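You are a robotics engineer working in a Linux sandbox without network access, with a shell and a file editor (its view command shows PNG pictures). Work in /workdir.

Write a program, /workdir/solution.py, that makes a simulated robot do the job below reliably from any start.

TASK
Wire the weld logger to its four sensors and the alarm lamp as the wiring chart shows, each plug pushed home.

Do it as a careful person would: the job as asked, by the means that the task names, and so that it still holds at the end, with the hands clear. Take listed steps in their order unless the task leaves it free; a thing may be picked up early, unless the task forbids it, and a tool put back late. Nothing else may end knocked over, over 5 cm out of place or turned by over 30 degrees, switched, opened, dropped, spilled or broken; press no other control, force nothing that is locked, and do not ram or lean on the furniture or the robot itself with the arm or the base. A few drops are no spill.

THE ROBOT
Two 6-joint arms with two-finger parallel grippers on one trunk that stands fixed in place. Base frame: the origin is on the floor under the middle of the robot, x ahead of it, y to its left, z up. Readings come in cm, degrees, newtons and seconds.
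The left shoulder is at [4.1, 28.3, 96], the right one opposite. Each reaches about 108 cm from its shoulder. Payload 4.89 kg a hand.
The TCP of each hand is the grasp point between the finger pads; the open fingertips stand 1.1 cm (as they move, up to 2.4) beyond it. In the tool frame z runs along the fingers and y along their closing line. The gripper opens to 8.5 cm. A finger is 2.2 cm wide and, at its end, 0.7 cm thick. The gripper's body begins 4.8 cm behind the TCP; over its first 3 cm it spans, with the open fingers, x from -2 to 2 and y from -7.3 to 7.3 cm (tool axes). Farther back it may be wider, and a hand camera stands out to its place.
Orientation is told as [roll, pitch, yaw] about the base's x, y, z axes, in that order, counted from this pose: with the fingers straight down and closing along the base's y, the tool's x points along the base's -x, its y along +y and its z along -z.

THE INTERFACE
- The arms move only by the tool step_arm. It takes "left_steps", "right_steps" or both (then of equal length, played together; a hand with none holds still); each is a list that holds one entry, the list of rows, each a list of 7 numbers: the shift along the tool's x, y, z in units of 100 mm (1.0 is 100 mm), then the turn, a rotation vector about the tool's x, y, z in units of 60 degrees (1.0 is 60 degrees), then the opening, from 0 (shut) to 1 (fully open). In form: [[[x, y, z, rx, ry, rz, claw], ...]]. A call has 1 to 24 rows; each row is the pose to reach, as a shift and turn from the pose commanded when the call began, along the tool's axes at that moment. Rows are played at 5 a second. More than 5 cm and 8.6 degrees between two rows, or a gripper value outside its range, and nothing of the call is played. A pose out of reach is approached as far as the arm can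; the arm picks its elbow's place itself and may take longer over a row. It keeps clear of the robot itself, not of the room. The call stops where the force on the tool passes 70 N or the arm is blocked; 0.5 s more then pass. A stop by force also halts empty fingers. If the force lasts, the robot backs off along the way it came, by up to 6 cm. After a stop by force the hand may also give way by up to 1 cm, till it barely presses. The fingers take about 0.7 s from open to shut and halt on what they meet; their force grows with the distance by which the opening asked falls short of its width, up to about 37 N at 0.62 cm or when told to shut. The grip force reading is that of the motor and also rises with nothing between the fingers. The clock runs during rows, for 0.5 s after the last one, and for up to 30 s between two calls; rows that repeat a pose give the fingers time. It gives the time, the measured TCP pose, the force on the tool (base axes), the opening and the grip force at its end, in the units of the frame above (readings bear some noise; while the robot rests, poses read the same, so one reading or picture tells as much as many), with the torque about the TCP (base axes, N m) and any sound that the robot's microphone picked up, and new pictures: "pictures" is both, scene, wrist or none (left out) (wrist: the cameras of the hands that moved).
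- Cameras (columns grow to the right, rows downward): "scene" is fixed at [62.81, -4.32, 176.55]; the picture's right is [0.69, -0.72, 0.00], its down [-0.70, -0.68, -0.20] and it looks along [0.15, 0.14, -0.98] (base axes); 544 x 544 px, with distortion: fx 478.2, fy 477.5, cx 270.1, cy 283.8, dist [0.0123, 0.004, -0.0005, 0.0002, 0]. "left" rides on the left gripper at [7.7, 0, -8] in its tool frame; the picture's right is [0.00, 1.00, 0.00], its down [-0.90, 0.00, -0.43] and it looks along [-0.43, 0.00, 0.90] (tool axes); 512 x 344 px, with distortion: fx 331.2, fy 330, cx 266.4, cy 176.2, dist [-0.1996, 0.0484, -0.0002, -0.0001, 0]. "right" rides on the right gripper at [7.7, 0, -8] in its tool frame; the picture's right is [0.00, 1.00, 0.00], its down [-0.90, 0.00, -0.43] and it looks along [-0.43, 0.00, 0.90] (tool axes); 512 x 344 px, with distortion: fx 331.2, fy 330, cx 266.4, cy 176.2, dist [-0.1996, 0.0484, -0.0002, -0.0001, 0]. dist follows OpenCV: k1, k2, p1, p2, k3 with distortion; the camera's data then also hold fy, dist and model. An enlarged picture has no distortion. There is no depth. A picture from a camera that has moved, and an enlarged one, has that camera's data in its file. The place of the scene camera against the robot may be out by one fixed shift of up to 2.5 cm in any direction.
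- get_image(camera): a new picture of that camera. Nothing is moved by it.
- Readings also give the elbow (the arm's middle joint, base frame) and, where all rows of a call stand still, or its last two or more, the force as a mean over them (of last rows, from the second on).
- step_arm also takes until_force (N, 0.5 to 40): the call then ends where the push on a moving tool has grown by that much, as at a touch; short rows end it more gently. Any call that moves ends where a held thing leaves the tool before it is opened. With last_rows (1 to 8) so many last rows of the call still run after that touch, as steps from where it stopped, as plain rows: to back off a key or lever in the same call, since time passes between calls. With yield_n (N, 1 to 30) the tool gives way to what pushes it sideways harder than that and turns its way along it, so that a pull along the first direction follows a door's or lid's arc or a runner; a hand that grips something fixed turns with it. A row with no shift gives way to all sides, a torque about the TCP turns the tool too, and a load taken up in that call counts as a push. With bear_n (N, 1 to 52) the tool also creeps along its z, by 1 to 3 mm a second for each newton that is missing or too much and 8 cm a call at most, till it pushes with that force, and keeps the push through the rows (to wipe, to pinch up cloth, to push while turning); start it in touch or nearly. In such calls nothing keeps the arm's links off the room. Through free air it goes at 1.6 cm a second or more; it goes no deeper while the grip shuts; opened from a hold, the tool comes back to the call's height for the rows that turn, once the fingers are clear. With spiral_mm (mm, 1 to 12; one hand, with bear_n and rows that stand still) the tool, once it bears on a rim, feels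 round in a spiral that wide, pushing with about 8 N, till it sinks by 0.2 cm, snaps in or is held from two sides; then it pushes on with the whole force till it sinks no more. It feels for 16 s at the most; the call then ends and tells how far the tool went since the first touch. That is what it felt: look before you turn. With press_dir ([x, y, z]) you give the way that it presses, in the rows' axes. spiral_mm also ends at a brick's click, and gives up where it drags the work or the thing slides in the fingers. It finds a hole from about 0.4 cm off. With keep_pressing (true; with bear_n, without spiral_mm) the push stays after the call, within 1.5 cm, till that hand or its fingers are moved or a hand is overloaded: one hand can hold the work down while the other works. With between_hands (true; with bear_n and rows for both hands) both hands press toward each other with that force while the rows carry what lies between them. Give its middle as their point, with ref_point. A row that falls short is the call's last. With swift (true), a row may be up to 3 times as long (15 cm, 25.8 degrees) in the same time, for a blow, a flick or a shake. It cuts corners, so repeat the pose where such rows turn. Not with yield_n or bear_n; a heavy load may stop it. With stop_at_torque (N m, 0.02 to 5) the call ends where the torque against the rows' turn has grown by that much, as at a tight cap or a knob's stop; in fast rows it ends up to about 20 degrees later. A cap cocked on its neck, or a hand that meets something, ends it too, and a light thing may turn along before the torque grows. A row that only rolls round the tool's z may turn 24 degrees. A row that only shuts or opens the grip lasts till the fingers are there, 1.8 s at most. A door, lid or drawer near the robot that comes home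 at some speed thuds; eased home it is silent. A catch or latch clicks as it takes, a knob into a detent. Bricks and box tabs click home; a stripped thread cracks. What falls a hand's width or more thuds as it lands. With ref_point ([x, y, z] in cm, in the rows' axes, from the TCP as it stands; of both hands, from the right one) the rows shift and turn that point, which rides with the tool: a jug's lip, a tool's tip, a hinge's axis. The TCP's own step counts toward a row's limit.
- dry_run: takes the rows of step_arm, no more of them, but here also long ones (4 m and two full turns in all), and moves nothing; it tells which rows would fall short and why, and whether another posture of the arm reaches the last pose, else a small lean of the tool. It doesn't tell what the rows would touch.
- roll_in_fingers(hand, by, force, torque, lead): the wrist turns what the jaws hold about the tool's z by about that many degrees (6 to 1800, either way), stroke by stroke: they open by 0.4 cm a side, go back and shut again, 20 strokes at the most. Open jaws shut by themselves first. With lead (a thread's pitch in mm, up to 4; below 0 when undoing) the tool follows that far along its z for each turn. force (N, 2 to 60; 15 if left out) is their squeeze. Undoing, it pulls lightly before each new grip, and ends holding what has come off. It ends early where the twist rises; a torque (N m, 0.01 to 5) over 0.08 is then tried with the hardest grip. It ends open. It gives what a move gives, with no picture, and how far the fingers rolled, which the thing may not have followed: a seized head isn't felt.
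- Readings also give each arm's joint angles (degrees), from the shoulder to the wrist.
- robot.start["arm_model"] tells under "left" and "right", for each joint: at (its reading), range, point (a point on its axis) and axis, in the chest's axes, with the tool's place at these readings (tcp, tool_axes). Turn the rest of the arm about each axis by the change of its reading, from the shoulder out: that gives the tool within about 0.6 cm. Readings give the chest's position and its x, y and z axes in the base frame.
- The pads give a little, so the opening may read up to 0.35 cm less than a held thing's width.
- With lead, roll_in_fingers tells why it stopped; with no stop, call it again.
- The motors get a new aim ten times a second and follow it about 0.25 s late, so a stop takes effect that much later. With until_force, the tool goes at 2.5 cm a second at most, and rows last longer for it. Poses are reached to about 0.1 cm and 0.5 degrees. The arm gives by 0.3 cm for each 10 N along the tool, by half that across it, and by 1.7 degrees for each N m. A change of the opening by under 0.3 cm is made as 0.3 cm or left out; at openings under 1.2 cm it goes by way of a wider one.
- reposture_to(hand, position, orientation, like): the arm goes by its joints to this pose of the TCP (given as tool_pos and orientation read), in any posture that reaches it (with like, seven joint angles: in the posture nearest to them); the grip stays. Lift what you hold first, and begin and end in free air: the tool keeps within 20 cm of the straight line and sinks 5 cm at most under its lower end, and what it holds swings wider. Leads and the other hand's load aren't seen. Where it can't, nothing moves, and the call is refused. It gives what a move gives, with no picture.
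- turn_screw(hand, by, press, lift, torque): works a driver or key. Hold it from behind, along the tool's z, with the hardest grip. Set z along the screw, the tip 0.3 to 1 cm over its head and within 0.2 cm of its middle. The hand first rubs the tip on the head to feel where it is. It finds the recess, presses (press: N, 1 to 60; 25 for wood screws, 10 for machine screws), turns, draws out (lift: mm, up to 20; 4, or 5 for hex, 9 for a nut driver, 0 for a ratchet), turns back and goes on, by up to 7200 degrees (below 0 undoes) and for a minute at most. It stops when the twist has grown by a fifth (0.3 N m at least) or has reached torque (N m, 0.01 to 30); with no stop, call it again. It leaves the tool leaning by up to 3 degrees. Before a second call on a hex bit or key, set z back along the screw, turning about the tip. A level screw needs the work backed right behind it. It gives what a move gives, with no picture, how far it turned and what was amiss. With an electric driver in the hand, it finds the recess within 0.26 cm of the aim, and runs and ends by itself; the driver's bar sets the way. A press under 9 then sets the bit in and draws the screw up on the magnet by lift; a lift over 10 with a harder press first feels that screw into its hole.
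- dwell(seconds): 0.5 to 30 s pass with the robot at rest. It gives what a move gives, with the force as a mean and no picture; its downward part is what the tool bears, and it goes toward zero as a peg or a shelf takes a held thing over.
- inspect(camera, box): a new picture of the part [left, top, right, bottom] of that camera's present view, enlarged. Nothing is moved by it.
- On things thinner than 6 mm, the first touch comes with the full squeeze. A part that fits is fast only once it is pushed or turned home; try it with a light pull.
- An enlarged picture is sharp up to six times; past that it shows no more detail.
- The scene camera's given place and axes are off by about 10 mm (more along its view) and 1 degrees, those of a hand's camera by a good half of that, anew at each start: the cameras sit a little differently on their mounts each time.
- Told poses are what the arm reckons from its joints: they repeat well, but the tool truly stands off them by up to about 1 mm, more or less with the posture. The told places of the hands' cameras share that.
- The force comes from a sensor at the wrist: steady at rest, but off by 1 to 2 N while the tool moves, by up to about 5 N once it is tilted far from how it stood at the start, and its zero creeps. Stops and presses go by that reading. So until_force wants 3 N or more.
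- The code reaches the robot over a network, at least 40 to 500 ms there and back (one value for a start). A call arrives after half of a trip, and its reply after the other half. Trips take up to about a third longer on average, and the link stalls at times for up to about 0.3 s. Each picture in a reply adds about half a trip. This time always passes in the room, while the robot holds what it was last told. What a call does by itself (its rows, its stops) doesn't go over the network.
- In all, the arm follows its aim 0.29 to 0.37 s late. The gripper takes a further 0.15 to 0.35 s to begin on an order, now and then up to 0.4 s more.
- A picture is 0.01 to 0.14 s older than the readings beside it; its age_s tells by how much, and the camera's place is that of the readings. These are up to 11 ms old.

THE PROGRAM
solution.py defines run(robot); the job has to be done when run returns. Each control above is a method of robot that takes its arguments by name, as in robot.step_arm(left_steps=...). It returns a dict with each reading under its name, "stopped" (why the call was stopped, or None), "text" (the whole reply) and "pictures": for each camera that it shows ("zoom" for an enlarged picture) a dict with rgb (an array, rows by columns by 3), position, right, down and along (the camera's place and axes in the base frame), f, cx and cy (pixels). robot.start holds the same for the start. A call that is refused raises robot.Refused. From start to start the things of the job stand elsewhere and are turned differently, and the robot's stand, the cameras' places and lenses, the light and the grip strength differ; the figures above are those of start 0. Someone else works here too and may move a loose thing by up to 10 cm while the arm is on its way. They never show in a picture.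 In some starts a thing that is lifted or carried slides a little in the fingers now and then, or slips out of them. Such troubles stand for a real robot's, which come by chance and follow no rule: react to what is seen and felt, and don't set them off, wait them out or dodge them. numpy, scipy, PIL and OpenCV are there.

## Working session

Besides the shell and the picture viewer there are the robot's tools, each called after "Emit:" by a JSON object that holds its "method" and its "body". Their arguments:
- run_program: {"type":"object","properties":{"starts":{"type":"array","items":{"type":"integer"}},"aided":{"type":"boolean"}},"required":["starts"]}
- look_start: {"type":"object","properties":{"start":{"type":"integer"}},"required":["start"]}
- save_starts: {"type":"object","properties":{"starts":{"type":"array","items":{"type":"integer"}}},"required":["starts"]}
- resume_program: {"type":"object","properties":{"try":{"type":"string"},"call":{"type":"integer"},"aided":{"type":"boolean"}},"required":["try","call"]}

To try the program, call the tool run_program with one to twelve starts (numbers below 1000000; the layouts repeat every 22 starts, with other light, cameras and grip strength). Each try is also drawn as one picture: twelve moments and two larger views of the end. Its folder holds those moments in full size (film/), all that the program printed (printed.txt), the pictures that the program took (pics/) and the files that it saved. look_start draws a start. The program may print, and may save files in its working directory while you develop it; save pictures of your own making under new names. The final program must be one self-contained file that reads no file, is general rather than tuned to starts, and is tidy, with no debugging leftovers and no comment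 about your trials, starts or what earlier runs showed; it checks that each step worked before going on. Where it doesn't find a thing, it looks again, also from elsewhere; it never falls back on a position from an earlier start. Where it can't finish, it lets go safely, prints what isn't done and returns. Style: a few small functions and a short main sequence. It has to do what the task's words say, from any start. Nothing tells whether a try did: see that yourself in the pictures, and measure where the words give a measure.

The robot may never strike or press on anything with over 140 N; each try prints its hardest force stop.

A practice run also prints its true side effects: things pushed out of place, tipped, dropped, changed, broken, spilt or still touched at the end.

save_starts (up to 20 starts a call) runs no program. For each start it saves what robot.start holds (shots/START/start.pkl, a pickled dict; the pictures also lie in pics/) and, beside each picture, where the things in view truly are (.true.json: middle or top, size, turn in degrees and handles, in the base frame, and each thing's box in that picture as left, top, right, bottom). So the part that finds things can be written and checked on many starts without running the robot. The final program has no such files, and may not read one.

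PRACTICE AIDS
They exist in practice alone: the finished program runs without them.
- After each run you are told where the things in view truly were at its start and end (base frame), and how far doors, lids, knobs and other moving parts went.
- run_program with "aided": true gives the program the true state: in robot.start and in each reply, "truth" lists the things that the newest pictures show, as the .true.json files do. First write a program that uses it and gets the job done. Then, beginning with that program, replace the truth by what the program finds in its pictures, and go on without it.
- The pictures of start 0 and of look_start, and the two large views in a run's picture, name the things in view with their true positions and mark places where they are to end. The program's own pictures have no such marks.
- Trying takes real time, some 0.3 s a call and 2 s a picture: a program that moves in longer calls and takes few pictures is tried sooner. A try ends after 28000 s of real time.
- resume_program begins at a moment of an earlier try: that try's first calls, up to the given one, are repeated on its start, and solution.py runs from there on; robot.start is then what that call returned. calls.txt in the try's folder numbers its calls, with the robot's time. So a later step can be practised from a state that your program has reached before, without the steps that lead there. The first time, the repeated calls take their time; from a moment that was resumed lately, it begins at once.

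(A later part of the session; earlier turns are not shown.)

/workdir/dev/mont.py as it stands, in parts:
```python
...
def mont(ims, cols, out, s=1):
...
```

```bash
cd /workdir && cat dev/p4_job.py dev/build.sh dev/dbg.py dev/wrap.txt dev/resume.py dev/ex5.py dev/show.py
```

```text
# ---------------------------------------------------------------- the job

LOOK = np.array([0.0, -4.0, 0.0])


class Job:
    """What is known of the bench: the row, the plugs that are home, and tries that failed."""

    def __init__(self, robot):
        self.robot, self.row = robot, None
        self.hands = [Hand(robot, "left"), Hand(robot, "right")]
        self.home, self.setbacks = {}, []

    def open_sockets(self, colour):
        return [name for lead, *ends in CHART for name in ends if lead == colour and name not in self.home]

    def seated_plug(self, name):
        return Plug(self.home[name], self.row.socket(name) - NOSE * self.row.inward, self.row.inward, 1)

    def park(self, hand):
        hand.read(self.robot.dwell(seconds=0.5))
        place = np.array([58.0, 42.0 * hand.sign + (self.row.middle[1] if self.row else 0), 104.0])
        if np.linalg.norm(place - hand.place) > 1:
            hand.opening = FULL_OPENING
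            hand.move((place, np.zeros(3)))

    def take_turn(self, hand):
        self.park(next(other for other in self.hands if other is not hand))
        hand.read(self.robot.dwell(seconds=0.5))


def find_row(job):
    """Find the sockets, and learn from them how each hand's camera truly sits."""
    pictures = []
    for x, y in ((72, 16), (76, 24), (68, 8)):
        for hand in job.hands:
            job.take_turn(hand)
            pictures.append((hand.side, hand.look_from((x, y * hand.sign - 4, 90), (0, 22, 0)).picture))
        score, job.row = guess_row([View(picture) for _, picture in pictures[-2:]])
        if score > 0.35:
            break
    for hand in job.hands[::-1]:
        job.take_turn(hand)
        for before, left, z, yaw, tilt in ((10, 4, 85, 0, 28), (8, 12, 87, -40, 18), (6, 15, 86, 0, 3),
                                           (7, 24, 87, 40, 15), (9, 24, 85, 0, 22)):
            place = job.row.point(before, left * hand.sign + 2, z)
            view = hand.look_from(place, (job.row.yaw + yaw * hand.sign, tilt, 0))
            pictures.append((hand.side, view.picture))
    mounts = {hand.side: hand.mount for hand in job.hands}
    for reach in (1.8, 0.5):
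        job.row, mounts, misses = adjust(pictures, job.row, mounts, reach)
    for hand in job.hands:
        hand.mount = mounts[hand.side]
    return (misses < 0.1).sum() >= 25


def loose_plugs(job, view):
    """The plugs in a view that lie on the bench and still have a socket to go to."""
    plugs = []
    for colour, _, _ in CHART:
        seated = [job.seated_plug(name).centre for name, lead in job.home.items() if lead == colour]
        for plug in find_plugs(view, colour, job.row) if len(seated) < 2 else ():
            sight = unit(plug.centre - view.origin)
            if all(np.linalg.norm(np.cross(centre - view.origin, sight)) > 1.5 for centre in seated):
                plugs.append(plug)
    return plugs


def survey(job, first):
    """Look over the bench with both hands: the loose plugs, each with the view that shows it best."""
    shown = {}
    for hand in sorted(job.hands, key=lambda hand: hand is not first):
        hand.read(job.robot.dwell(seconds=0.5))
        hand.opening = FULL_OPENING
        view = hand.look_from(job.row.point(17, 19 * hand.sign + 2, 103), LOOK + (job.row.yaw, 0, 0))
        if hand.bench_hue is None:
            spots = grid(np.arange(8, 26, 0.5), np.arange(-15, 15, 0.5) + 19 * hand.sign)
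            points = job.row.point(spots[:, :1], spots[:, 1:], BENCH_Z)
            hue = [np.median(view.sample(name, points)) for name in ("redness", "blueness")]
            view.bench_hue = hand.bench_hue = np.array(hue)
        for plug in loose_plugs(job, view):
            aside = abs((plug.centre - view.origin) @ job.row.left)
            plug = plug._replace(score=plug.score - aside / 300)
            shown[plug.score] = plug, view
    plugs = []
    for colour, _, _ in CHART:
        own = distinct(plug for plug, _ in shown.values() if plug.colour == colour)
        plugs += own[:len(job.open_sockets(colour))]
    return [shown[plug.score] for plug in plugs]


def best_hold(job, hands, plug, view, loose):
    """The cheapest way to move this plug on."""
    row = job.row
    loose = [other for other in loose if axis_gap(other, plug) > 1.0]
    seated = [job.seated_plug(name) for name in job.home]
    leads = [p._replace(centre=p.centre - 3 * p.axis) for p in seated]
    others = np.reshape([plug_spine(other) for other in loose + seated + leads], (-1, 3))
    before, left, _ = row.local(np.reshape([other.centre for other in loose], (-1, 3)))
    mates = [row.local(other.centre)[0] for other in loose if other.colour == plug.colour]
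    nearer = bool(mates) and row.local(plug.centre)[0] < mates[0]
    sockets = {}
    for name in job.open_sockets(plug.colour):
        shadowed = ramp(before, 16, 8) * ramp(np.abs(left - SOCKETS[name]), 10, 5)
        sockets[name] = 1.2 * shadowed.sum() + 0.5 * (bool(mates) and nearer == (len(name) == 1))
    holds = [hold for hand in hands for hold in (*grasp_options(hand, view, row, plug, others, sockets),
                                                 *drag_options(hand, view, row, plug, others))]
    holds = [hold._replace(cost=hold.cost + setback_cost(job, hold)) for hold in holds]
    return min((hold for hold in holds if hold.cost < np.inf), key=lambda hold: hold.cost, default=None)


def setback_cost(job, hold):
    """Holds like those that have failed at this spot cost more."""
    return sum(1.5 + 2.0 * (np.linalg.norm(old.place - hold.place) < 0.5) for old in job.setbacks
               if old.kind == hold.kind and old.plug.colour == hold.plug.colour
               and np.linalg.norm(old.plug.centre - hold.plug.centre) < 1.2)


def choose(job, sightings):
    loose = [plug for plug, _ in sightings]
    holds = [best_hold(job, job.hands, plug, view, loose) for plug, view in sightings]
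    urgency = lambda hold: hold.cost + min(job.row.local(hold.plug.centre)[0], 20) / 5
    return min(filter(None, holds), key=urgency, default=None)


def look_closely(job, hold, loose):
    """Look at the plug from just above, and plan the hold anew from that picture."""
    hand, plug = hold.hand, hold.plug
    job.take_turn(hand)
    angles = np.array([hold.angles[0], 0.0 if hold.kind == "grasp" else -5.0, hold.angles[2] * 0.7])
    axes = tool_axes(angles)
    place = plug.centre - axes @ (-1.0, 0, 13.0)
    hand.opening = FULL_OPENING
    hand.move((np.r_[place[:2], max(place[2], 94)], angles), settle=0)
    view = hand.look_from(place, angles)
    seen = loose_plugs(job, view)
    near = [p for p in seen if p.colour == plug.colour and np.linalg.norm(p.centre - plug.centre) < 3]
    if not near:
        return None
    plug = min(near, key=lambda p: np.linalg.norm(p.centre - plug.centre))
    others = [p for p in seen if p.score > 0.5 and view.sees(p.centre, 20)]
    others += [p for p in loose if all(axis_gap(p, q) > 1.0 for q in others + [hold.plug])]
    return best_hold(job, [hand], plug, view, others)


def lower_onto(hand, hold, way):
    """Come down along `way` till the hold's place or a touch; the distance that was left."""
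    hand.opening = hold.opening
    hand.move((hold.place - 8 * way, hold.angles), (hold.place - 3 * way, hold.angles), step=2, settle=2)
    hand.move((hold.place - 1.6 * way, hold.angles), step=0.7, settle=2)
    extra = 0.5 if hold.kind == "drag" else 0
    hand.move((hold.place + extra * way, hold.angles), step=0.2, until_force=3.5)
    return (hold.place - hand.place) @ way


def drag(job, hold):
    hand, way = hold.hand, tool_axes(hold.angles)[:, 2]
    short = lower_onto(hand, hold, way)
    if short < 0.7:
        hand.shift(hold.target - hold.plug.centre + 0.05 * way, step=0.6, settle=2)
    hand.shift(-10 * way, step=2)


def pick_up(job, hold):
    """Grasp the plug and lift it: its middle in the tool frame, or None if it isn't held well."""
    hand, plug = hold.hand, hold.plug
    short = lower_onto(hand, hold, -UP)
    if short < 0.65:
        if hand.reply["stopped"]:
            hand.shift(0.1 * UP)
        hand.grip(0)
        if abs(hand.width - 2 * RADIUS) < 0.15:
            held = (plug.centre - hand.place) @ hand.axes * (1, 0, 1)
            if hand.shift(7 * UP, step=1.2):
                return held
        hand.grip(hold.opening)
    hand.shift(10 * UP, step=2)
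    return None


def carry(job, hand, place, angles):
    """Take the held plug over the leads to a place above the bench, clear of the devices."""
    def clear_of_row(point):
        return np.r_[(point - job.row.inward * max(9 - job.row.local(point)[0], 0))[:2], BENCH_Z + 9.5]

    return hand.move((clear_of_row(hand.place), hand.angles), (clear_of_row(place), angles),
                     step=1.6, settle=0) and hand.move((place, angles), step=1.2, settle=2, look=True)


def lay_down(job, hand, held):
    """Put the held plug on a free spot of the bench, pointing at the devices, and let go."""
    angles = np.array([job.row.yaw, TILT, 0.0])
    spot = job.row.point(13, np.clip(job.row.local(hand.place)[1], -8, 8), BENCH_Z + RADIUS)
    place = spot - tool_axes(angles) @ held
    if carry(job, hand, place + 2 * UP, angles):
        hand.move((place, angles), step=0.25, until_force=3.5)
    hand.grip(2.6)
    hand.shift(10 * UP, step=2)


def plug_in(job, hold, held):
    """Push the held plug into its socket till it snaps home."""
    hand, row = hold.hand, job.row
    place, angles = seat_pose(row, hold.target, held)
    if not carry(job, hand, place - 3.0 * row.inward, angles):
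        return False
    hand.zoomed = job.robot.inspect(camera=hand.side, box=[176, 165, 356, 325])
    hand.move((place - 1.3 * row.inward, angles), step=0.6, settle=2)
    hand.heard = ""
    hand.move((place + 0.5 * row.inward, angles), step=0.1, until_force=22, look=True)
    if "snap" not in hand.heard:
        hand.shift(-3 * row.inward, step=1)
        return False
    hand.shift(row.inward * (hand.force @ row.inward) * 0.015)
    hand.grip(2.4)
    hand.shift(3 * UP - 0.6 * row.inward, step=1, settle=0)
    hand.shift(7 * UP - 4 * row.inward, step=2.5, look=True)
    return True


def run(robot):
    job = Job(robot)
    if not find_row(job):
        print("Not done: the sockets were not found.")
        return
    hand = None
    for _ in range(30):
        if len(job.home) == len(SOCKETS):
            break
        sightings = survey(job, hand)
        hold = choose(job, sightings)
        if hold is None:
            break
        hand = hold.hand
        rough, hold = hold, look_closely(job, hold, [plug for plug, _ in sightings])
        job.setbacks.append(hold or rough)
        if hold is None:
            continue
        if hold.kind == "drag":
            drag(job, hold)
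        elif (held := pick_up(job, hold)) is not None:
            if hold.target and plug_in(job, hold, held):
                job.home[hold.target] = hold.plug.colour
            else:
                lay_down(job, hand, held)
    for hand in job.hands:
        job.park(hand)
    for name in SOCKETS:
        if name not in job.home:
            print("Not done: no plug is home in", name)
cd /workdir
if [ "$1" = final ]; then cat dev/p1_vision.py dev/p2_hand.py dev/p3_plan.py dev/p4_job.py > solution.py
else (cat dev/p1_vision.py dev/p2_hand.py dev/p3_plan.py dev/p4_job.py; echo "WRAP='$(cat dev/wrap.txt)'.split()"; cat dev/dbg.py) > solution.py; fi
python3 -c "import solution"


# ---- development only
import pickle, time, sys
np.set_printoptions(precision=2, suppress=True, linewidth=200)
REC = []; CUR = ['']; NC = [0]; LINES = []
def _say(*a):
    LINES.append(' '.join(str(x) for x in a))
def _fmt(x):
    if isinstance(x, Hold): return f"Hold({x.kind} {x.hand.side[0]} {x.plug.colour} {x.plug.centre[:2].round(1)} sc{x.plug.score:.2f} ang{x.angles.round(0)} w{x.opening:.1f} s{(x.place-x.plug.centre)@x.plug.axis:.1f} -> {x.target} c{x.cost:.1f})"
    if isinstance(x, Plug): return f"{x.colour[0]}({x.centre[0]:.1f},{x.centre[1]:.1f},{x.centre[2]:.1f},{yaw_of(x.axis):.0f},{x.score:.2f})"
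    if isinstance(x, View): return ''
    if isinstance(x, (list, tuple)): return ' '.join(_fmt(y) for y in x)
    if isinstance(x, float): return '%.2f' % x
    return str(x)
def _wrap(name):
    if name not in globals(): return
    f = globals()[name]
    def g(*a, **k):
        old = CUR[0]; CUR[0] = name; t = time.process_time()
        r = f(*a, **k); CUR[0] = old
        _say(f"[{NC[0]}] {name}: {_fmt(r)}" + (f" cpu{time.process_time()-t:.0f}" if time.process_time()-t > 3 else ''))
        if name == 'find_row': _say(a[0].row.pose, [h.mount for h in a[0].hands])
        return r
    globals()[name] = g
for _n in WRAP: _wrap(_n)
class _Spy:
    def __init__(s, robot): s._r = robot; s.start = robot.start; s.Refused = robot.Refused
    def __getattr__(s, n):
        f = getattr(s._r, n)
        def g(**k):
            NC[0] += 1
            r = f(**k)
            heard = [l for l in r['text'].splitlines() if 'heard' in l]
            side = 'left' if 'left_steps' in k else 'right'
            if r.get('stopped') or heard: _say(f"   [{NC[0]}] {CUR[0]} {n} stop={str(r.get('stopped'))[:70]} {heard} p={r.get(side+'_tool_pos')} f={r.get(side+'_force')} w={r.get(side+'_width')}")
            REC.append(dict(n=NC[0], fn=CUR[0], call=n, side=k.get('camera', side), opts={a: b for a, b in k.items() if 'steps' not in a}, r=r))
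            return r
        return g
_run = run; JOBS = []
_init = Job.__init__
def _i(s, robot): _init(s, robot); JOBS.append(s)
Job.__init__ = _i
def run(robot):
    try: _run(_Spy(robot))
    finally:
        j = JOBS[0]
        open('log.txt', 'w').write('\n'.join(LINES) + '\n')
        pickle.dump(dict(rec=REC, start=robot.start, row=j.row.pose if j.row else None, mounts={h.side: h.mount for h in j.hands}, hues={h.side: h.bench_hue for h in j.hands}), open('rec.pkl', 'wb'))
        print('home', len(j.home), 'calls', NC[0])
find_row survey choose look_closely lower_onto drag pick_up carry lay_down plug_in
import pickle
np.set_printoptions(precision=2, suppress=True, linewidth=200)
def restore(robot, run):
    d = pickle.load(open(f'/workdir/runs/{run}/rec.pkl', 'rb'))
    for k in ('arm_model', 'chest position'): robot.start.setdefault(k, d['start'][k])
    job = Job(robot); job.row = Row(*d['row'])
    for h in job.hands: h.mount = d['mounts'][h.side]; h.bench_hue = d['hues'][h.side]
    return job
def tr(h, c): return [(t['centre'], t['tilt']) for t in h.reply.get('truth', []) if t['name'] == c + ' plug']
def run(robot):
    job=restore(robot,'008_start0'); h=job.hands[0]; job.home={'ALARM':'white','WIRE SPEED':'yellow'}
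    v=h.view(); p=[p for p in loose_plugs(job,v) if p.colour=='white'][0]
    hold=best_hold(job,[h],p,v,[]); print(hold.kind,hold.angles,p)
    way=tool_axes(hold.angles)[:,2]
    print(lower_onto(h,hold,way))
    h.shift(0,bear_n=5,settle=4,look=True); print(h.place,h.force,tr(h,'white'))
    for k in range(4):
        h.shift((hold.target-p.centre)*.4,step=.5,bear_n=5,look=True); print(h.place,h.force,h.reply['stopped'],tr(h,'white'))
    h.shift(-way*8,step=1,look=True); print(h.place,h.force,tr(h,'white'))
    h.shift(0,settle=10,look=True); print(h.place,h.force,tr(h,'white'))
import sys,pickle,cv2; sys.path.insert(0,'/workdir/dev')
from mont import mont
d=pickle.load(open(f'/workdir/runs/{sys.argv[1]}/rec.pkl','rb')); ims=[]
def add(e):
    for c,p in (e['r'].get('pictures') or {}).items():
        im=p['rgb'][...,::-1].copy()
        if im.shape[0]>346: im=cv2.resize(im,None,fx=346/im.shape[0],fy=346/im.shape[0],interpolation=cv2.INTER_AREA)
        cv2.putText(im,f"{e['n']} {e['fn']} {c}",(4,14),0,.5,(0,255,255),1); ims.append(im)
pics=[e for e in d['rec'] if e['r'].get('pictures')]
for a in sys.argv[2:]:
    if '-' in a:
        lo,hi=map(int,a.split('-'))
        for e in pics:
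            if lo<=e['n']<=hi: add(e)
    elif a.isdigit(): add([e for e in pics if e['n']<=int(a)][-1])
    else:
        for e in pics:
            if a in (e['fn'],e['call']): add(e)
mont(ims[:12],3 if len(ims)!=4 else 2,'/workdir/v/a.png')
```

```bash
cd /workdir && ls runs/009_start0 runs/009_start0/pics | head -50; cat runs/009_start0/printed.txt; cat dev/mont.py; cat runs/008_start0/log.txt | head -150
```

```text
runs/009_start0:
calls.txt
film
film.png
pics
printed.txt
solution.py

runs/009_start0/pics:
159_left.json
159_left.png
160_left.json
160_left.png
165_left.json
165_left.png
166_left.json
166_left.png
167_left.json
167_left.png
168_left.json
168_left.png
169_left.json
169_left.png
170_left.json
170_left.png
172_left.json
172_left.png
drag [ 76.5   0.  -36. ] Plug(colour='white', centre=array([ 84.44, -16.8 ,  74.75]), axis=array([0.23, 0.97, 0.  ]), score=np.float32(0.8114343))
-0.32189537067008744
[ 83.18 -16.47  76.89] [-1.6  1.6  4.2] [([84.2, -31.5, 77.6], 90), ([84.7, -16.9, 74.7], 90)]
[ 81.38 -16.03  76.78] [-1.2  2.6  9.1] None [([84.2, -31.5, 77.6], 90), ([83.8, -16.7, 74.7], 90)]
[ 79.63 -15.64  75.95] [-0.6  2.4  4.5] None [([84.2, -31.5, 77.6], 90), ([83.9, -17.3, 74.8], 90)]
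[ 78.23 -15.31  75.71] [ 4.7  1.2 11.5] None [([84.2, -31.5, 77.6], 90), ([83.9, -17.3, 74.8], 90)]
[ 76.55 -14.88  75.65] [10.1 -1.4 17.6] None [([84.2, -31.5, 77.6], 90), ([83.9, -17.3, 74.8], 90)]
[ 71.68 -13.8   81.09] [-0.1  0.8 -0.3] [([84.2, -31.5, 77.6], 90), ([83.9, -17.3, 74.8], 90)]
[ 71.69 -13.8   81.09] [-0.2  0.9 -0.1] [([84.2, -31.5, 77.6], 90), ([83.9, -17.3, 74.8], 90)]
import cv2, numpy as np, sys
def mont(ims, cols, out, s=1):
    ims=[cv2.imread(i) if isinstance(i,str) else i for i in ims]
    if s!=1: ims=[cv2.resize(i,None,fx=s,fy=s,interpolation=cv2.INTER_CUBIC if s>1 else cv2.INTER_AREA) for i in ims]
    h=max(i.shape[0] for i in ims); w=max(i.shape[1] for i in ims)
    rows=(len(ims)+cols-1)//cols
    M=np.zeros((rows*h,cols*w,3),np.uint8)
    for k,i in enumerate(ims):
        if i.ndim==2: i=cv2.cvtColor(i,cv2.COLOR_GRAY2BGR)
        M[(k//cols)*h:(k//cols)*h+i.shape[0],(k%cols)*w:(k%cols)*w+i.shape[1]]=i
    cv2.imwrite(out,M)
if __name__=='__main__':
    mont(sys.argv[4:],int(sys.argv[2]),sys.argv[1],float(sys.argv[3]))
[24] find_row: True cpu4
[86.05 -4.45 -0.01] [array([-0.38,  0.46, -1.36,  0.41, -0.56,  0.44]), array([ 0.22,  0.07,  1.1 , -0.16, -0.03, -0.51])]
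[28] survey: g(78.6,2.7,74.8,-80,0.50)  g(82.4,3.6,74.8,-76,0.47)  r(68.7,0.6,74.8,-86,0.51)  r(72.7,1.3,74.8,-86,0.45)  b(69.0,14.5,74.8,-94,0.75)  b(73.6,13.3,74.8,-97,0.73)  w(78.9,-17.5,74.8,92,0.73)  w(82.9,-17.3,74.8,92,0.69)  y(70.3,-8.8,74.8,84,0.49)  y(66.4,-8.5,74.8,86,0.48) 
[28] choose: Hold(grasp r white [ 78.9 -17.5] sc0.73 ang[92. 12.  0.] w3.1 s-0.7 -> ALARM c1.3)
[33] look_closely: Hold(grasp r white [ 79.  -17.6] sc0.83 ang[92. 12.  0.] w3.1 s-0.7 -> ALARM c0.5)
[36] lower_onto: -0.01
[38] pick_up: [-0.33 -0.    2.01]
[40] carry: True
   [43] plug_in step_arm stop=None ['heard: snap'] p=[83.43, -31.52, 79.5] f=[-16.9, -2.6, 6.3] w=1.48
[47] plug_in: True
[51] survey: g(78.6,2.7,74.8,-81,0.49)  g(82.4,3.9,74.8,-77,0.44)  r(68.7,0.6,74.8,-86,0.51)  r(72.6,1.3,74.8,-86,0.46)  b(69.0,14.5,74.8,-95,0.72)  b(73.6,13.3,74.8,-97,0.72)  w(84.4,-16.6,74.8,78,0.67)  y(70.3,-8.9,74.8,84,0.50)  y(66.3,-8.4,74.8,85,0.49) 
[51] choose: Hold(grasp l red [72.6  1.3] sc0.46 ang[-86.  12.   0.] w3.1 s-0.7 -> CURRENT c0.0)
[56] look_closely: Hold(grasp l red [72.7  1.1] sc0.70 ang[-87.  12.   0.] w3.1 s-0.7 -> CURRENT c0.0)
[59] lower_onto: -0.10
[61] pick_up: [-0.23  0.    1.92]
[63] carry: True
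   [66] plug_in step_arm stop=None ['heard: snap'] p=[83.55, 32.03, 79.45] f=[-18.3, -0.9, 4.7] w=1.48
[70] plug_in: True
[74] survey: g(79.3,2.5,74.8,-83,0.35)  g(77.5,2.4,74.8,-81,0.33)  r(66.9,14.7,74.8,-66,0.64)  b(66.7,19.5,74.8,-86,0.75)  b(73.7,13.4,74.8,-97,0.72)  w(84.4,-16.7,74.8,76,0.70)  y(70.3,-8.8,74.8,85,0.48)  y(66.4,-8.5,74.8,86,0.48) 
[74] choose: Hold(grasp r yellow [70.3 -8.8] sc0.48 ang[85. 12.  0.] w3.1 s-0.7 -> WIRE SPEED c1.1)
[79] look_closely: Hold(grasp r yellow [70.4 -8.9] sc0.69 ang[85. 12.  0.] w3.1 s-0.7 -> WIRE SPEED c1.1)
[82] lower_onto: 0.03
[84] pick_up: [-0.3   0.    2.06]
[86] carry: True
   [89] plug_in step_arm stop=None ['heard: snap'] p=[83.62, -22.02, 79.54] f=[-12.0, -2.5, 3.2] w=1.48
[93] plug_in: True
[97] survey: g(79.3,2.6,74.8,-84,0.35)  g(77.5,2.6,74.8,-81,0.33)  r(67.0,14.8,74.8,-66,0.62)  b(66.8,19.5,74.8,-85,0.73)  b(73.7,13.4,74.8,-97,0.72)  w(84.3,-16.7,74.8,76,0.70)  y(65.2,-9.8,74.8,78,0.49) 
[97] choose: Hold(grasp l blue [73.7 13.4] sc0.72 ang[-97.  12.   0.] w3.1 s-0.1 -> VOLTAGE c1.9)
[102] look_closely: Hold(grasp l blue [73.8 13.4] sc0.82 ang[-97.  12.   0.] w2.7 s-0.7 -> VOLTAGE c0.3)
   [105] lower_onto step_arm stop=stopped in row 10 (left hand): the force on the tool changed by as muc [] p=[73.69, 14.18, 76.9] f=[-0.8, 0.2, 0.2] w=2.67
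[105] lower_onto: 0.24
[108] pick_up: [-0.26  0.    2.27]
[110] carry: True
   [113] plug_in step_arm stop=None ['heard: snap'] p=[83.39, 22.5, 79.71] f=[-16.4, 0.0, 3.3] w=1.48
[117] plug_in: True
[121] survey: g(79.4,2.7,74.8,-81,0.52)  g(77.4,2.2,74.8,-78,0.48)  r(66.9,14.7,74.8,-64,0.61)  b(66.8,19.5,74.8,-89,0.71)  w(84.4,-16.7,74.8,77,0.68)  y(65.2,-9.7,74.8,78,0.49) 
[121] choose: Hold(drag l white [ 84.4 -16.7] sc0.68 ang[ 77.   0. -36.] w1.2 s0.0 -> [ 79.01 -15.42  74.75] c4.3)
[126] look_closely: Hold(drag l white [ 84.4 -16.8] sc0.81 ang[ 76.   0. -36.] w1.2 s-0.0 -> [ 79.1  -15.52  74.75] c4.3)
   [129] lower_onto step_arm stop=stopped in row 12 (left hand): the force on the tool changed by as muc [] p=[83.01, -16.47, 76.92] f=[-0.5, 0.9, 0.3] w=1.19
[129] lower_onto: -0.23
[131] drag: None
[135] survey: g(79.4,2.7,74.8,-82,0.49)  g(77.5,2.3,74.8,-77,0.48)  r(66.9,14.7,74.8,-64,0.63)  b(66.8,19.5,74.8,-88,0.74)  w(84.3,-17.3,74.8,76,0.71)  y(65.2,-9.7,74.8,78,0.50) 
[135] choose: Hold(grasp r yellow [65.2 -9.7] sc0.50 ang[78. 12.  0.] w3.1 s-0.7 -> E c1.2)
[140] look_closely: Hold(grasp r yellow [65.3 -9.8] sc0.67 ang[77. 12.  0.] w3.1 s-0.7 -> E c1.2)
[143] lower_onto: -0.03
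[145] pick_up: [-0.31 -0.    1.98]
[147] carry: True
   [150] plug_in step_arm stop=None ['heard: snap'] p=[83.61, -12.53, 79.48] f=[-13.4, -4.4, 5.2] w=1.48
[154] plug_in: True
[158] survey: g(79.4,2.7,74.8,-81,0.49)  g(77.5,2.3,74.8,-77,0.48)  r(67.0,14.7,74.8,-64,0.62)  b(66.8,19.5,74.8,-88,0.67)  w(84.4,-17.2,74.8,77,0.69) 
[158] choose: Hold(grasp l blue [66.8 19.5] sc0.67 ang[-88.  12.   0.] w2.7 s-1.3 -> D c1.9)
[163] look_closely: Hold(grasp l blue [66.9 19.5] sc0.84 ang[-88.  12.   0.] w2.7 s-0.7 -> D c1.2)
[166] lower_onto: 0.05
[168] pick_up: [-0.28 -0.    1.99]
[170] carry: True
   [173] plug_in step_arm stop=None ['heard: snap'] p=[83.37, -8.49, 79.5] f=[-20.0, 3.2, 2.0] w=1.48
[177] plug_in: True
[181] survey: g(79.5,0.5,74.8,-87,0.37)  g(77.9,-0.6,74.8,-75,0.35)  r(67.9,12.4,74.8,-52,0.60)  w(84.3,-17.3,74.8,76,0.69) 
[181] choose: Hold(drag l green [77.9 -0.6] sc0.35 ang[-75.   0.  28.] w1.2 s0.0 -> [72.6  -2.11 74.75] c4.1)
[186] look_closely: Hold(drag l green [78.  -0.5] sc0.64 ang[-75.   0.  28.] w1.2 s0.0 -> [72.65 -1.93 74.75] c4.1)
   [189] lower_onto step_arm stop=stopped in row 12 (left hand): the force on the tool changed by as muc [] p=[76.76, -0.83, 77.1] f=[0.3, 0.3, 0.6] w=1.19
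[189] lower_onto: -0.19
[191] drag: None
[195] survey: g(78.4,-2.4,74.8,-82,0.41)  g(79.8,-0.6,74.8,-87,0.37)  r(65.6,5.4,74.8,-68,0.53)  w(84.3,-17.2,74.8,76,0.70) 
[195] choose: Hold(drag l green [78.4 -2.4] sc0.41 ang[-82.   0.  28.] w1.2 s-0.0 -> [72.95 -3.18 74.75] c4.1)
[200] look_closely: Hold(drag l green [78.6 -2.3] sc0.71 ang[-82.   0.  28.] w1.2 s-0.0 -> [73.11 -3.01 74.75] c4.1)
   [203] lower_onto step_arm stop=stopped in row 12 (left hand): the force on the tool changed by as muc [] p=[77.39, -2.47, 77.11] f=[0.2, 0.9, 0.9] w=1.19
[203] lower_onto: -0.21
[205] drag: None
[209] survey: g(80.4,-1.6,74.8,-88,0.47)  g(78.3,-2.5,74.8,-78,0.42)  r(65.7,5.1,74.8,-70,0.55)  w(84.4,-17.3,74.8,76,0.71) 
[209] choose: Hold(grasp l red [65.7  5.1] sc0.55 ang[-70.  12.   0.] w3.1 s-0.7 -> B c2.4)
[214] look_closely: Hold(grasp l red [65.8  5.2] sc0.73 ang[-70.  12.   0.] w3.1 s-0.7 -> B c2.4)
[217] lower_onto: -0.01
[219] pick_up: [-0.3  -0.    2.01]
[221] carry: True
   [224] plug_in step_arm stop=None ['heard: snap'] p=[83.48, -0.55, 79.5] f=[-15.7, 2.0, 2.9] w=1.48
[228] plug_in: True
[232] survey: g(78.3,-2.4,74.8,-77,0.43)  g(80.4,-1.4,74.8,-87,0.41)  w(84.4,-17.2,74.8,76,0.72) 
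[232] choose: Hold(drag r green [78.3 -2.4] sc0.43 ang[-77.   0.  36.] w1.2 s0.0 -> [72.95 -3.65 74.75] c6.5)
[237] look_closely: Hold(drag r green [78.4 -2.4] sc0.83 ang[-77.   0.  36.] w1.2 s-0.0 -> [73.05 -3.64 74.75] c6.8)
   [240] lower_onto step_arm stop=stopped in row 12 (right hand): the force on the tool changed by as mu [] p=[77.02, -2.77, 76.95] f=[0.5, 0.6, 3.2] w=1.25
[240] lower_onto: -0.23
[242] drag: None
[246] survey: g(79.0,-2.6,74.8,-77,0.35)  g(80.5,-1.6,74.8,-84,0.27)  w(84.4,-17.2,74.8,77,0.71) 
[246] choose: Hold(drag l white [ 84.4 -17.2] sc0.71 ang[ 77.   0. -36.] w1.2 s0.0 -> [ 79.04 -15.97  74.75] c7.8)
[251] look_closely: Hold(drag l white [ 84.4 -17.5] sc0.76 ang[ 78.   0. -36.] w1.2 s0.0 -> [ 79.04 -16.31  74.75] c5.8)
   [254] lower_onto step_arm stop=stopped in row 11 (left hand): the force on the tool changed by as muc [] p=[82.9, -17.12, 76.95] f=[0.0, 1.3, 0.7] w=1.16
[254] lower_onto: -0.16
[256] drag: None
[260] survey: g(79.0,-2.6,74.8,-77,0.36)  g(80.6,-1.7,74.8,-84,0.27)  w(84.2,-17.5,74.8,76,0.70) 
[260] choose: Hold(drag l green [79.  -2.6] sc0.36 ang[-77.   0.  28.] w1.2 s0.0 -> [73.67 -3.88 74.75] c7.2)
[265] look_closely: Hold(drag l green [79.1 -2.7] sc0.52 ang[-77.   0.  28.] w1.2 s0.0 -> [73.75 -3.98 74.75] c7.1)
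   [268] lower_onto step_arm stop=stopped in row 12 (left hand): the force on the tool changed by as muc [] p=[77.97, -3.04, 77.04] f=[0.1, 0.4, 1.2] w=1.28
[268] lower_onto: -0.28
[270] drag: None
[274] survey: g(79.0,-2.8,74.8,-77,0.37)  g(80.7,-1.7,74.8,-83,0.32)  w(84.3,-17.4,74.8,77,0.69) 
[274] choose: Hold(drag l white [ 84.3 -17.4] sc0.69 ang[ 77.   0. -28.] w1.2 s0.0 -> [ 78.91 -16.15  74.75] c9.1)
[279] look_closely: Hold(drag l white [ 84.3 -17.6] sc0.79 ang[ 76.   0. -28.] w1.2 s0.0 -> [ 78.92 -16.27  74.75] c9.1)
   [282] lower_onto step_arm stop=stopped in row 12 (left hand): the force on the tool changed by as muc [] p=[83.21, -17.25, 77.1] f=[0.1, 1.1, 0.9] w=1.25
[282] lower_onto: -0.26
[284] drag: None
[288] survey: g(79.0,-2.8,74.8,-76,0.36)  g(80.7,-1.7,74.8,-83,0.32)  w(83.9,-17.6,74.8,75,0.71) 
[288] choose: Hold(drag l green [79.  -2.8] sc0.36 ang[-76.   0.  36.] w1.2 s-0.0 -> [73.64 -4.06 74.75] c8.8)
[293] look_closely: Hold(drag l green [79.1 -2.9] sc0.64 ang[-76.   0.  28.] w1.2 s-0.0 -> [73.79 -4.18 74.75] c10.6)
   [296] lower_onto step_arm stop=stopped in row 12 (left hand): the force on the tool changed by as muc [] p=[78.04, -3.2, 77.13] f=[0.4, 0.9, 0.9] w=1.16
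[296] lower_onto: -0.21
[298] drag: None
[302] survey: g(79.2,-2.9,74.8,-76,0.35)  g(80.7,-1.7,74.8,-81,0.30)  w(83.9,-17.6,74.8,77,0.72) 
[302] choose: Hold(drag l white [ 83.9 -17.6] sc0.72 ang[ 77.   0. -36.] w1.2 s0.0 -> [ 78.56 -16.35  74.75] c8.8)
[307] look_closely: Hold(drag l white [ 84.  -17.8] sc0.78 ang[ 76.   0. -36.] w1.2 s0.0 -> [ 78.69 -16.4   74.75] c10.8)
   [310] lower_onto step_arm stop=stopped in row 12 (left hand): the force on the tool changed by as muc [] p=[82.63, -17.45, 76.93] f=[-0.3, 1.3, 0.8] w=1.19
[310] lower_onto: -0.25
[312] drag: None
[316] survey: g(79.2,-3.0,74.8,-76,0.35)  g(80.7,-1.8,74.8,-82,0.30)  w(83.9,-17.7,74.8,77,0.71) 
[316] choose: Hold(drag l white [ 83.9 -17.7] sc0.71 ang[ 77.   0. -36.] w1.2 s-0.0 -> [ 78.58 -16.5   74.75] c12.3)
[321] look_closely: Hold(drag l white [ 84.  -17.9] sc0.82 ang[ 75.   0. -36.] w1.2 s0.0 -> [ 78.67 -16.49  74.75] c12.3)
   [324] lower_onto step_arm stop=stopped in row 12 (left hand): the force on the tool changed by as muc [] p=[82.59, -17.46, 76.92] f=[-0.4, 0.8, 0.5] w=1.25
[324] lower_onto: -0.24
[326] drag: None
[330] survey: g(79.2,-2.9,74.8,-76,0.36)  g(80.7,-1.8,74.8,-80,0.30)  w(83.9,-17.9,74.8,77,0.72) 
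[330] choose: Hold(drag r green [80.7 -1.8] sc0.30 ang[-80.   0.  36.] w1.2 s0.0 -> [75.3  -2.69 74.75] c12.6)
[335] look_closely: Hold(grasp r green [79.3 -3. ] sc0.61 ang[-77.  12.   0.] w2.7 s1.5 -> None c6.8)
   [338] lower_onto step_arm stop=stopped in row 4 (right hand): the force on the tool changed by as muc [] p=[79.46, -4.47, 78.04] f=[0.2, 0.0, 1.3] w=2.67
[338] lower_onto: 1.38
[339] pick_up: None
[343] survey: g(79.2,-2.9,74.8,-75,0.34)  g(80.7,-1.7,74.8,-81,0.29)  w(83.8,-17.9,74.8,75,0.71) 
[343] choose: Hold(drag l green [80.7 -1.7] sc0.29 ang[-81.   0.  36.] w1.2 s0.0 -> [75.27 -2.58 74.75] c12.9)
[348] look_closely: Hold(drag l green [80.9 -1.8] sc0.43 ang[-80.   0.  36.] w1.2 s0.0 -> [75.44 -2.79 74.75] c14.1)
   [351] lower_onto step_arm stop=stopped in row 6 (left hand): the force on the tool changed by as much [] p=[78.59, -2.23, 78.04] f=[0.3, 0.2, 2.0] w=1.13
[351] lower_onto: 1.16
[352] drag: None
[356] survey: g(79.2,-2.9,74.8,-76,0.35)  g(80.8,-1.9,74.8,-81,0.34)  w(83.8,-17.9,74.8,75,0.73) 
[356] choose: Hold(drag l white [ 83.8 -17.9] sc0.73 ang[ 75.   0. -28.] w1.2 s0.0 -> [ 78.48 -16.49  74.75] c14.1)
[361] look_closely: Hold(drag l white [ 83.9 -18. ] sc0.82 ang[ 76.   0. -28.] w1.2 s0.0 -> [ 78.54 -16.67  74.75] c14.1)
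   [364] lower_onto step_arm stop=stopped in row 12 (left hand): the force on the tool changed by as muc [] p=[82.75, -17.77, 77.06] f=[-0.1, 0.2, 0.5] w=1.28
[364] lower_onto: -0.27
[366] drag: None
[370] survey: g(79.2,-2.9,74.8,-76,0.34)  g(80.8,-2.0,74.8,-81,0.34)  w(84.0,-18.2,74.8,79,0.73) 
[370] choose: Hold(drag l white [ 84.  -18.2] sc0.73 ang[ 79.   0. -28.] w1.2 s0.0 -> [ 78.57 -17.1   74.75] c13.6)
[375] look_closely: Hold(drag l white [ 84.  -18.3] sc0.84 ang[ 80.   0. -28.] w1.2 s0.0 -> [ 78.6  -17.32  74.75] c13.6)
   [378] lower_onto step_arm stop=stopped in row 12 (left hand): the force on the tool changed by as muc [] p=[82.9, -18.01, 77.06] f=[-0.2, 0.6, 1.3] w=1.25
[378] lower_onto: -0.27
[380] drag: None
[384] survey: g(80.8,-2.0,74.8,-81,0.35)  g(79.2,-3.0,74.8,-76,0.34)  w(84.4,-18.4,74.8,77,0.72) 
[384] choose: Hold(drag r green [80.8 -2. ] sc0.35 ang[-81.   0.  20.] w1.2 s-0.0 -> [75.41 -2.81 74.75] c14.2)
[389] look_closely: Hold(drag r green [80.9 -1.9] sc0.57 ang[-81.   0.  20.] w1.2 s-0.0 -> [75.47 -2.78 74.75] c15.6)
   [392] lower_onto step_arm stop=stopped in row 8 (right hand): the force on the tool changed by as muc [] p=[79.85, -2.09, 77.98] f=[0.6, 1.9, 4.6] w=1.16
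[392] lower_onto: 0.55
[394] drag: None
[398] survey: g(80.9,-2.7,74.8,-78,0.36)  g(79.0,-3.1,74.8,-78,0.33)  w(84.4,-18.4,74.8,77,0.72) 
```

View /workdir/start0/pics/000_scene.png

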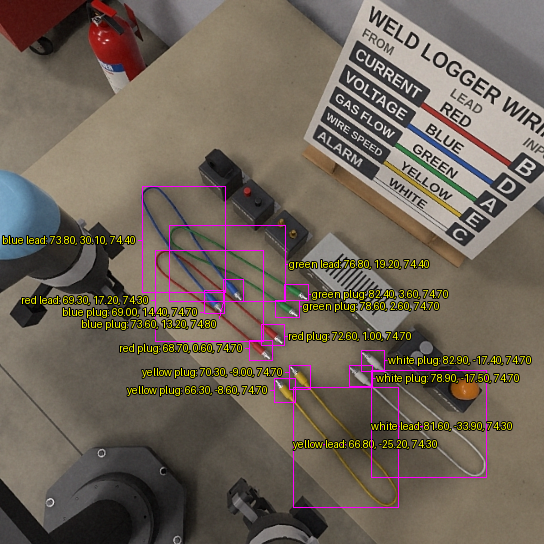

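```bash
cd /workdir && python3 dev/mont.py v/a.png 3 1 runs/009_start0/pics/{160,165,166,167,168,170}_left.png
```

```text
(no output)
```

View /workdir/v/a.png

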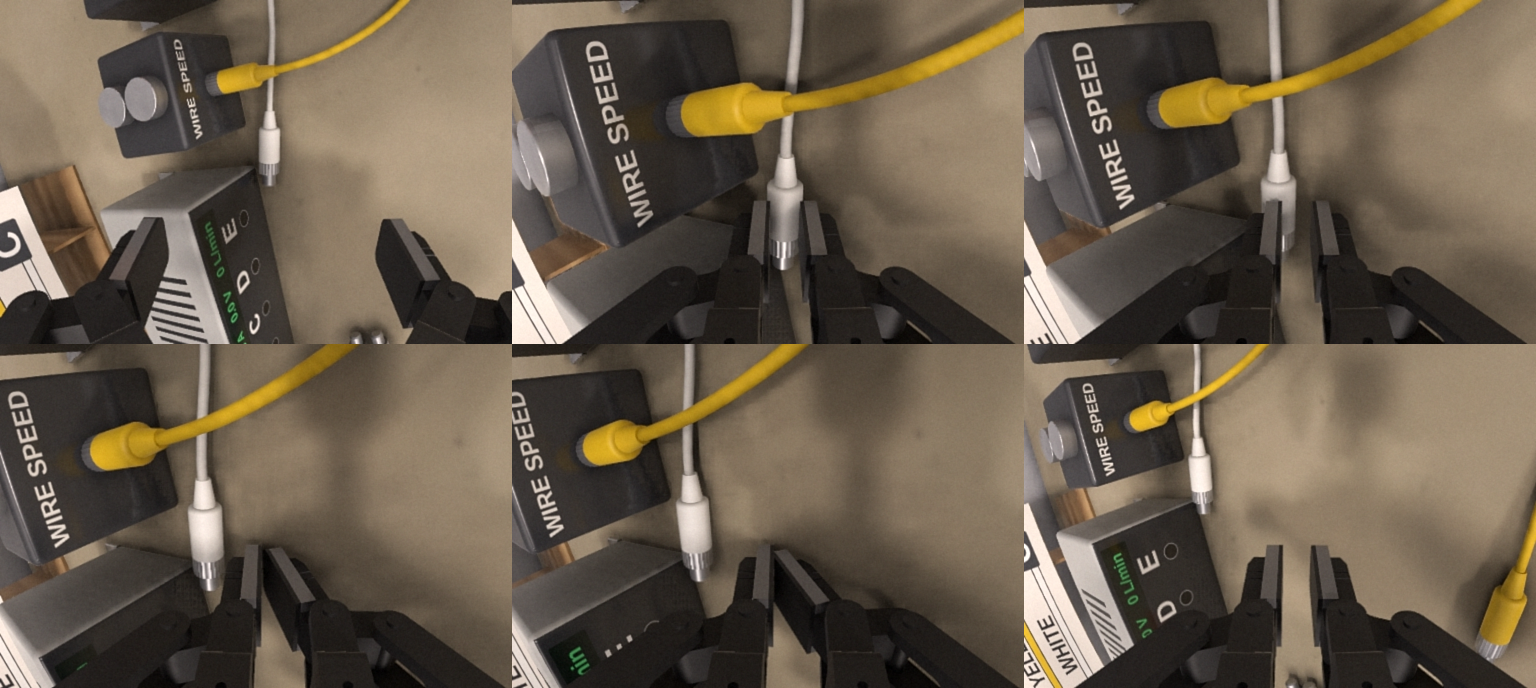

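```bash
cd /workdir && cat dev/base.py | head -30; ls shots/0 shots/0/pics; python3 - <<'E'
import json
d=json.load(open('shots/0/pics/000_scene.true.json'))
print(json.dumps(d)[:1500])
E
grep -n "survey" runs/008_start4/log.txt | head -3; head -3 runs/008_start4/log.txt; ls runs/005_start4
```

```text
import numpy as np, cv2, pickle, time
from scipy.spatial.transform import Rotation as Rot
R0 = np.diag([-1., 1., -1.])
def rpy(r=0,p=0,y=0): return Rot.from_euler('xyz',[r,p,y],degrees=True).as_matrix()@R0
class Arm:
    def __init__(s, robot, side):
        s.r=robot; s.side=side; s.read(robot.start); s.claw=1.0
    def read(s, rep):
        s.rep=rep
        s.p=np.array(rep[s.side+'_tool_pos'],float); s.R=rpy(*rep[s.side+'_orientation'])
        s.f=np.array(rep[s.side+'_force']); s.w=rep[s.side+'_width']
    def rows(s,p,R,claw,step=4.0,ang=8.0,hold=0):
        d=s.R.T@(np.array(p,float)-s.p); rv=Rot.from_matrix(s.R.T@R).as_rotvec(degrees=True)
        n=int(max(1,np.ceil(np.linalg.norm(d)/step),np.ceil(np.linalg.norm(rv)/ang)))
        return [[*(d*k/n/10),*(rv*k/n/60),claw] for k in list(range(1,n+1))+[n]*hold]
    def go(s,p=None,R=None,claw=None,step=4.0,ang=8.0,hold=0,**kw):
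        if p is None: p=s.p
        if R is None: R=s.R
        if claw is not None: s.claw=claw
        while True:
            rows=s.rows(p,R,s.claw,step,ang,hold)
            k=dict(kw) if len(rows)<=24 else {a:b for a,b in kw.items() if a!='pictures'}
            rep=s.r.step_arm(**{s.side+'_steps':[[list(map(float,x)) for x in rows[:24]]]},**k)
            s.read(rep)
            if len(rows)<=24 or rep['stopped']: return rep
LOG=[]
def keep(name,obj):
    pickle.dump(obj,open(name+'.pkl','wb'))
shots/0:
pics
start.pkl

shots/0/pics:
000_left.json
000_left.png
000_left.true.json
000_right.json
000_right.png
000_right.true.json
000_scene.json
000_scene.png
000_scene.true.json
{"time_s": 0.0, "things": [{"name": "red lead", "centre": [69.3, 17.2, 74.3], "corners": [[66.4, 29.2, 74.2], [68.5, 3.2, 74.7], [72.5, 3.6, 74.7], [69.6, 29.6, 74.2]], "top_z": 74.8, "box": [155, 250, 263, 341]}, {"name": "red plug", "centre": [68.7, 0.6, 74.7], "size": [1.5, 1.5, 5.6], "yaw": 17.0, "tilt": 90, "foot_top_z": [74.0, 75.5], "box": [249, 340, 272, 360]}, {"name": "red plug", "centre": [72.6, 1.0, 74.7], "size": [1.5, 1.5, 5.6], "yaw": 18.0, "tilt": 90, "foot_top_z": [74.0, 75.5], "box": [261, 324, 284, 345]}, {"name": "blue lead", "centre": [73.8, 30.1, 74.4], "corners": [[69.2, 17.0, 74.7], [73.8, 15.8, 74.9], [77.7, 42.1, 74.2], [74.8, 42.5, 74.2]], "top_z": 74.9, "box": [142, 186, 225, 292]}, {"name": "blue plug", "centre": [69.0, 14.4, 74.7], "size": [1.5, 1.5, 5.6], "yaw": 164.0, "tilt": 90, "foot_top_z": [74.0, 75.5], "box": [204, 290, 224, 313]}, {"name": "blue plug", "centre": [73.6, 13.2, 74.8], "size": [1.5, 1.5, 5.6], "yaw": -151.0, "tilt": 88, "foot_top_z": [73.9, 75.7], "box": [223, 279, 243, 301]}, {"name": "green lead", "centre": [76.8, 19.2, 74.4], "corners": [[72.2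, 31.0, 74.3], [78.2, 5.2, 74.7], [81.9, 6.1, 74.7], [75.1, 31.5, 74.7]], "top_z": 74.8, "box": [169, 225, 285, 301]}, {"name": "green plug", "centre": [78.6, 2.6, 74.7], "size": [1.5, 1.5, 5.6], "yaw": -172.0, "tilt": 90, "foot_top_z": [73.9, 75.6], "box": [275, 300, 299, 317]}, {"name": "green plug", "centre": [82.4, 3.6, 74.7], "size": [1.5, 1.5, 5.6], "yaw": -169.0, "tilt": 90, "f
3:[28] survey: g(89.6,2.3,74.8,-88,0.61)  g(83.2,1.8,74.8,-92,0.60)  r(66.7,3.3,74.8,-92,0.70)  r(70.7,3.2,74.8,-92,0.69)  b(77.3,-6.3,74.8,-92,0.69)  b(81.0,-8.9,74.8,-107,0.67)  w(79.0,-21.6,74.8,112,0.76)  w(83.1,-20.2,74.8,101,0.76)  y(69.2,-30.2,74.8,124,0.64)  y(74.1,-28.5,74.8,104,0.62) 
11:[51] survey: g(83.2,1.8,74.8,-93,0.63)  g(89.6,2.3,74.8,-86,0.61)  r(66.7,3.3,74.8,-92,0.71)  r(70.7,3.2,74.8,-92,0.70)  b(81.0,-8.9,74.8,-108,0.68)  b(77.3,-6.3,74.8,-93,0.68)  w(77.8,-25.4,74.8,98,0.76)  y(69.2,-30.2,74.8,123,0.64)  y(74.1,-28.5,74.8,104,0.62) 
19:[74] survey: g(83.3,1.8,74.8,-93,0.64)  g(89.7,2.3,74.8,-88,0.63)  r(70.7,3.2,74.8,-91,0.71)  r(66.8,3.3,74.8,-92,0.66)  b(81.0,-8.9,74.8,-107,0.69)  b(77.3,-6.3,74.8,-92,0.68)  w(77.8,-25.4,74.8,101,0.79)  y(68.3,-28.7,74.8,135,0.62) 
[24] find_row: True cpu4
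[ 90.87 -14.56  -0.15] [array([-0.16, -0.63,  0.04, -0.57, -0.46, -0.38]), array([-0.2 ,  0.27,  0.18, -0.11,  0.31,  0.12])]
[28] survey: g(89.6,2.3,74.8,-88,0.61)  g(83.2,1.8,74.8,-92,0.60)  r(66.7,3.3,74.8,-92,0.70)  r(70.7,3.2,74.8,-92,0.69)  b(77.3,-6.3,74.8,-92,0.69)  b(81.0,-8.9,74.8,-107,0.67)  w(79.0,-21.6,74.8,112,0.76)  w(83.1,-20.2,74.8,101,0.76)  y(69.2,-30.2,74.8,124,0.64)  y(74.1,-28.5,74.8,104,0.62) 
calls.txt
film
film.png
out.pkl
pics
printed.txt
solution.py
```

```bash
cd /workdir && python3 - <<'E'
import cv2,sys
sys.path.insert(0,'dev')
from mont import mont
ims=[]
for s in range(22):
    im=cv2.imread(f'shots/{s}/pics/000_scene.png')
    im=im[90:544,40:544].copy()
    cv2.putText(im,str(s),(5,25),0,.9,(0,255,255),2)
    ims.append(im)
mont(ims[:12],4,'v/a.png',0.85)
mont(ims[12:],4,'v/b.png',0.85)
E
```

```text
(no output)
```

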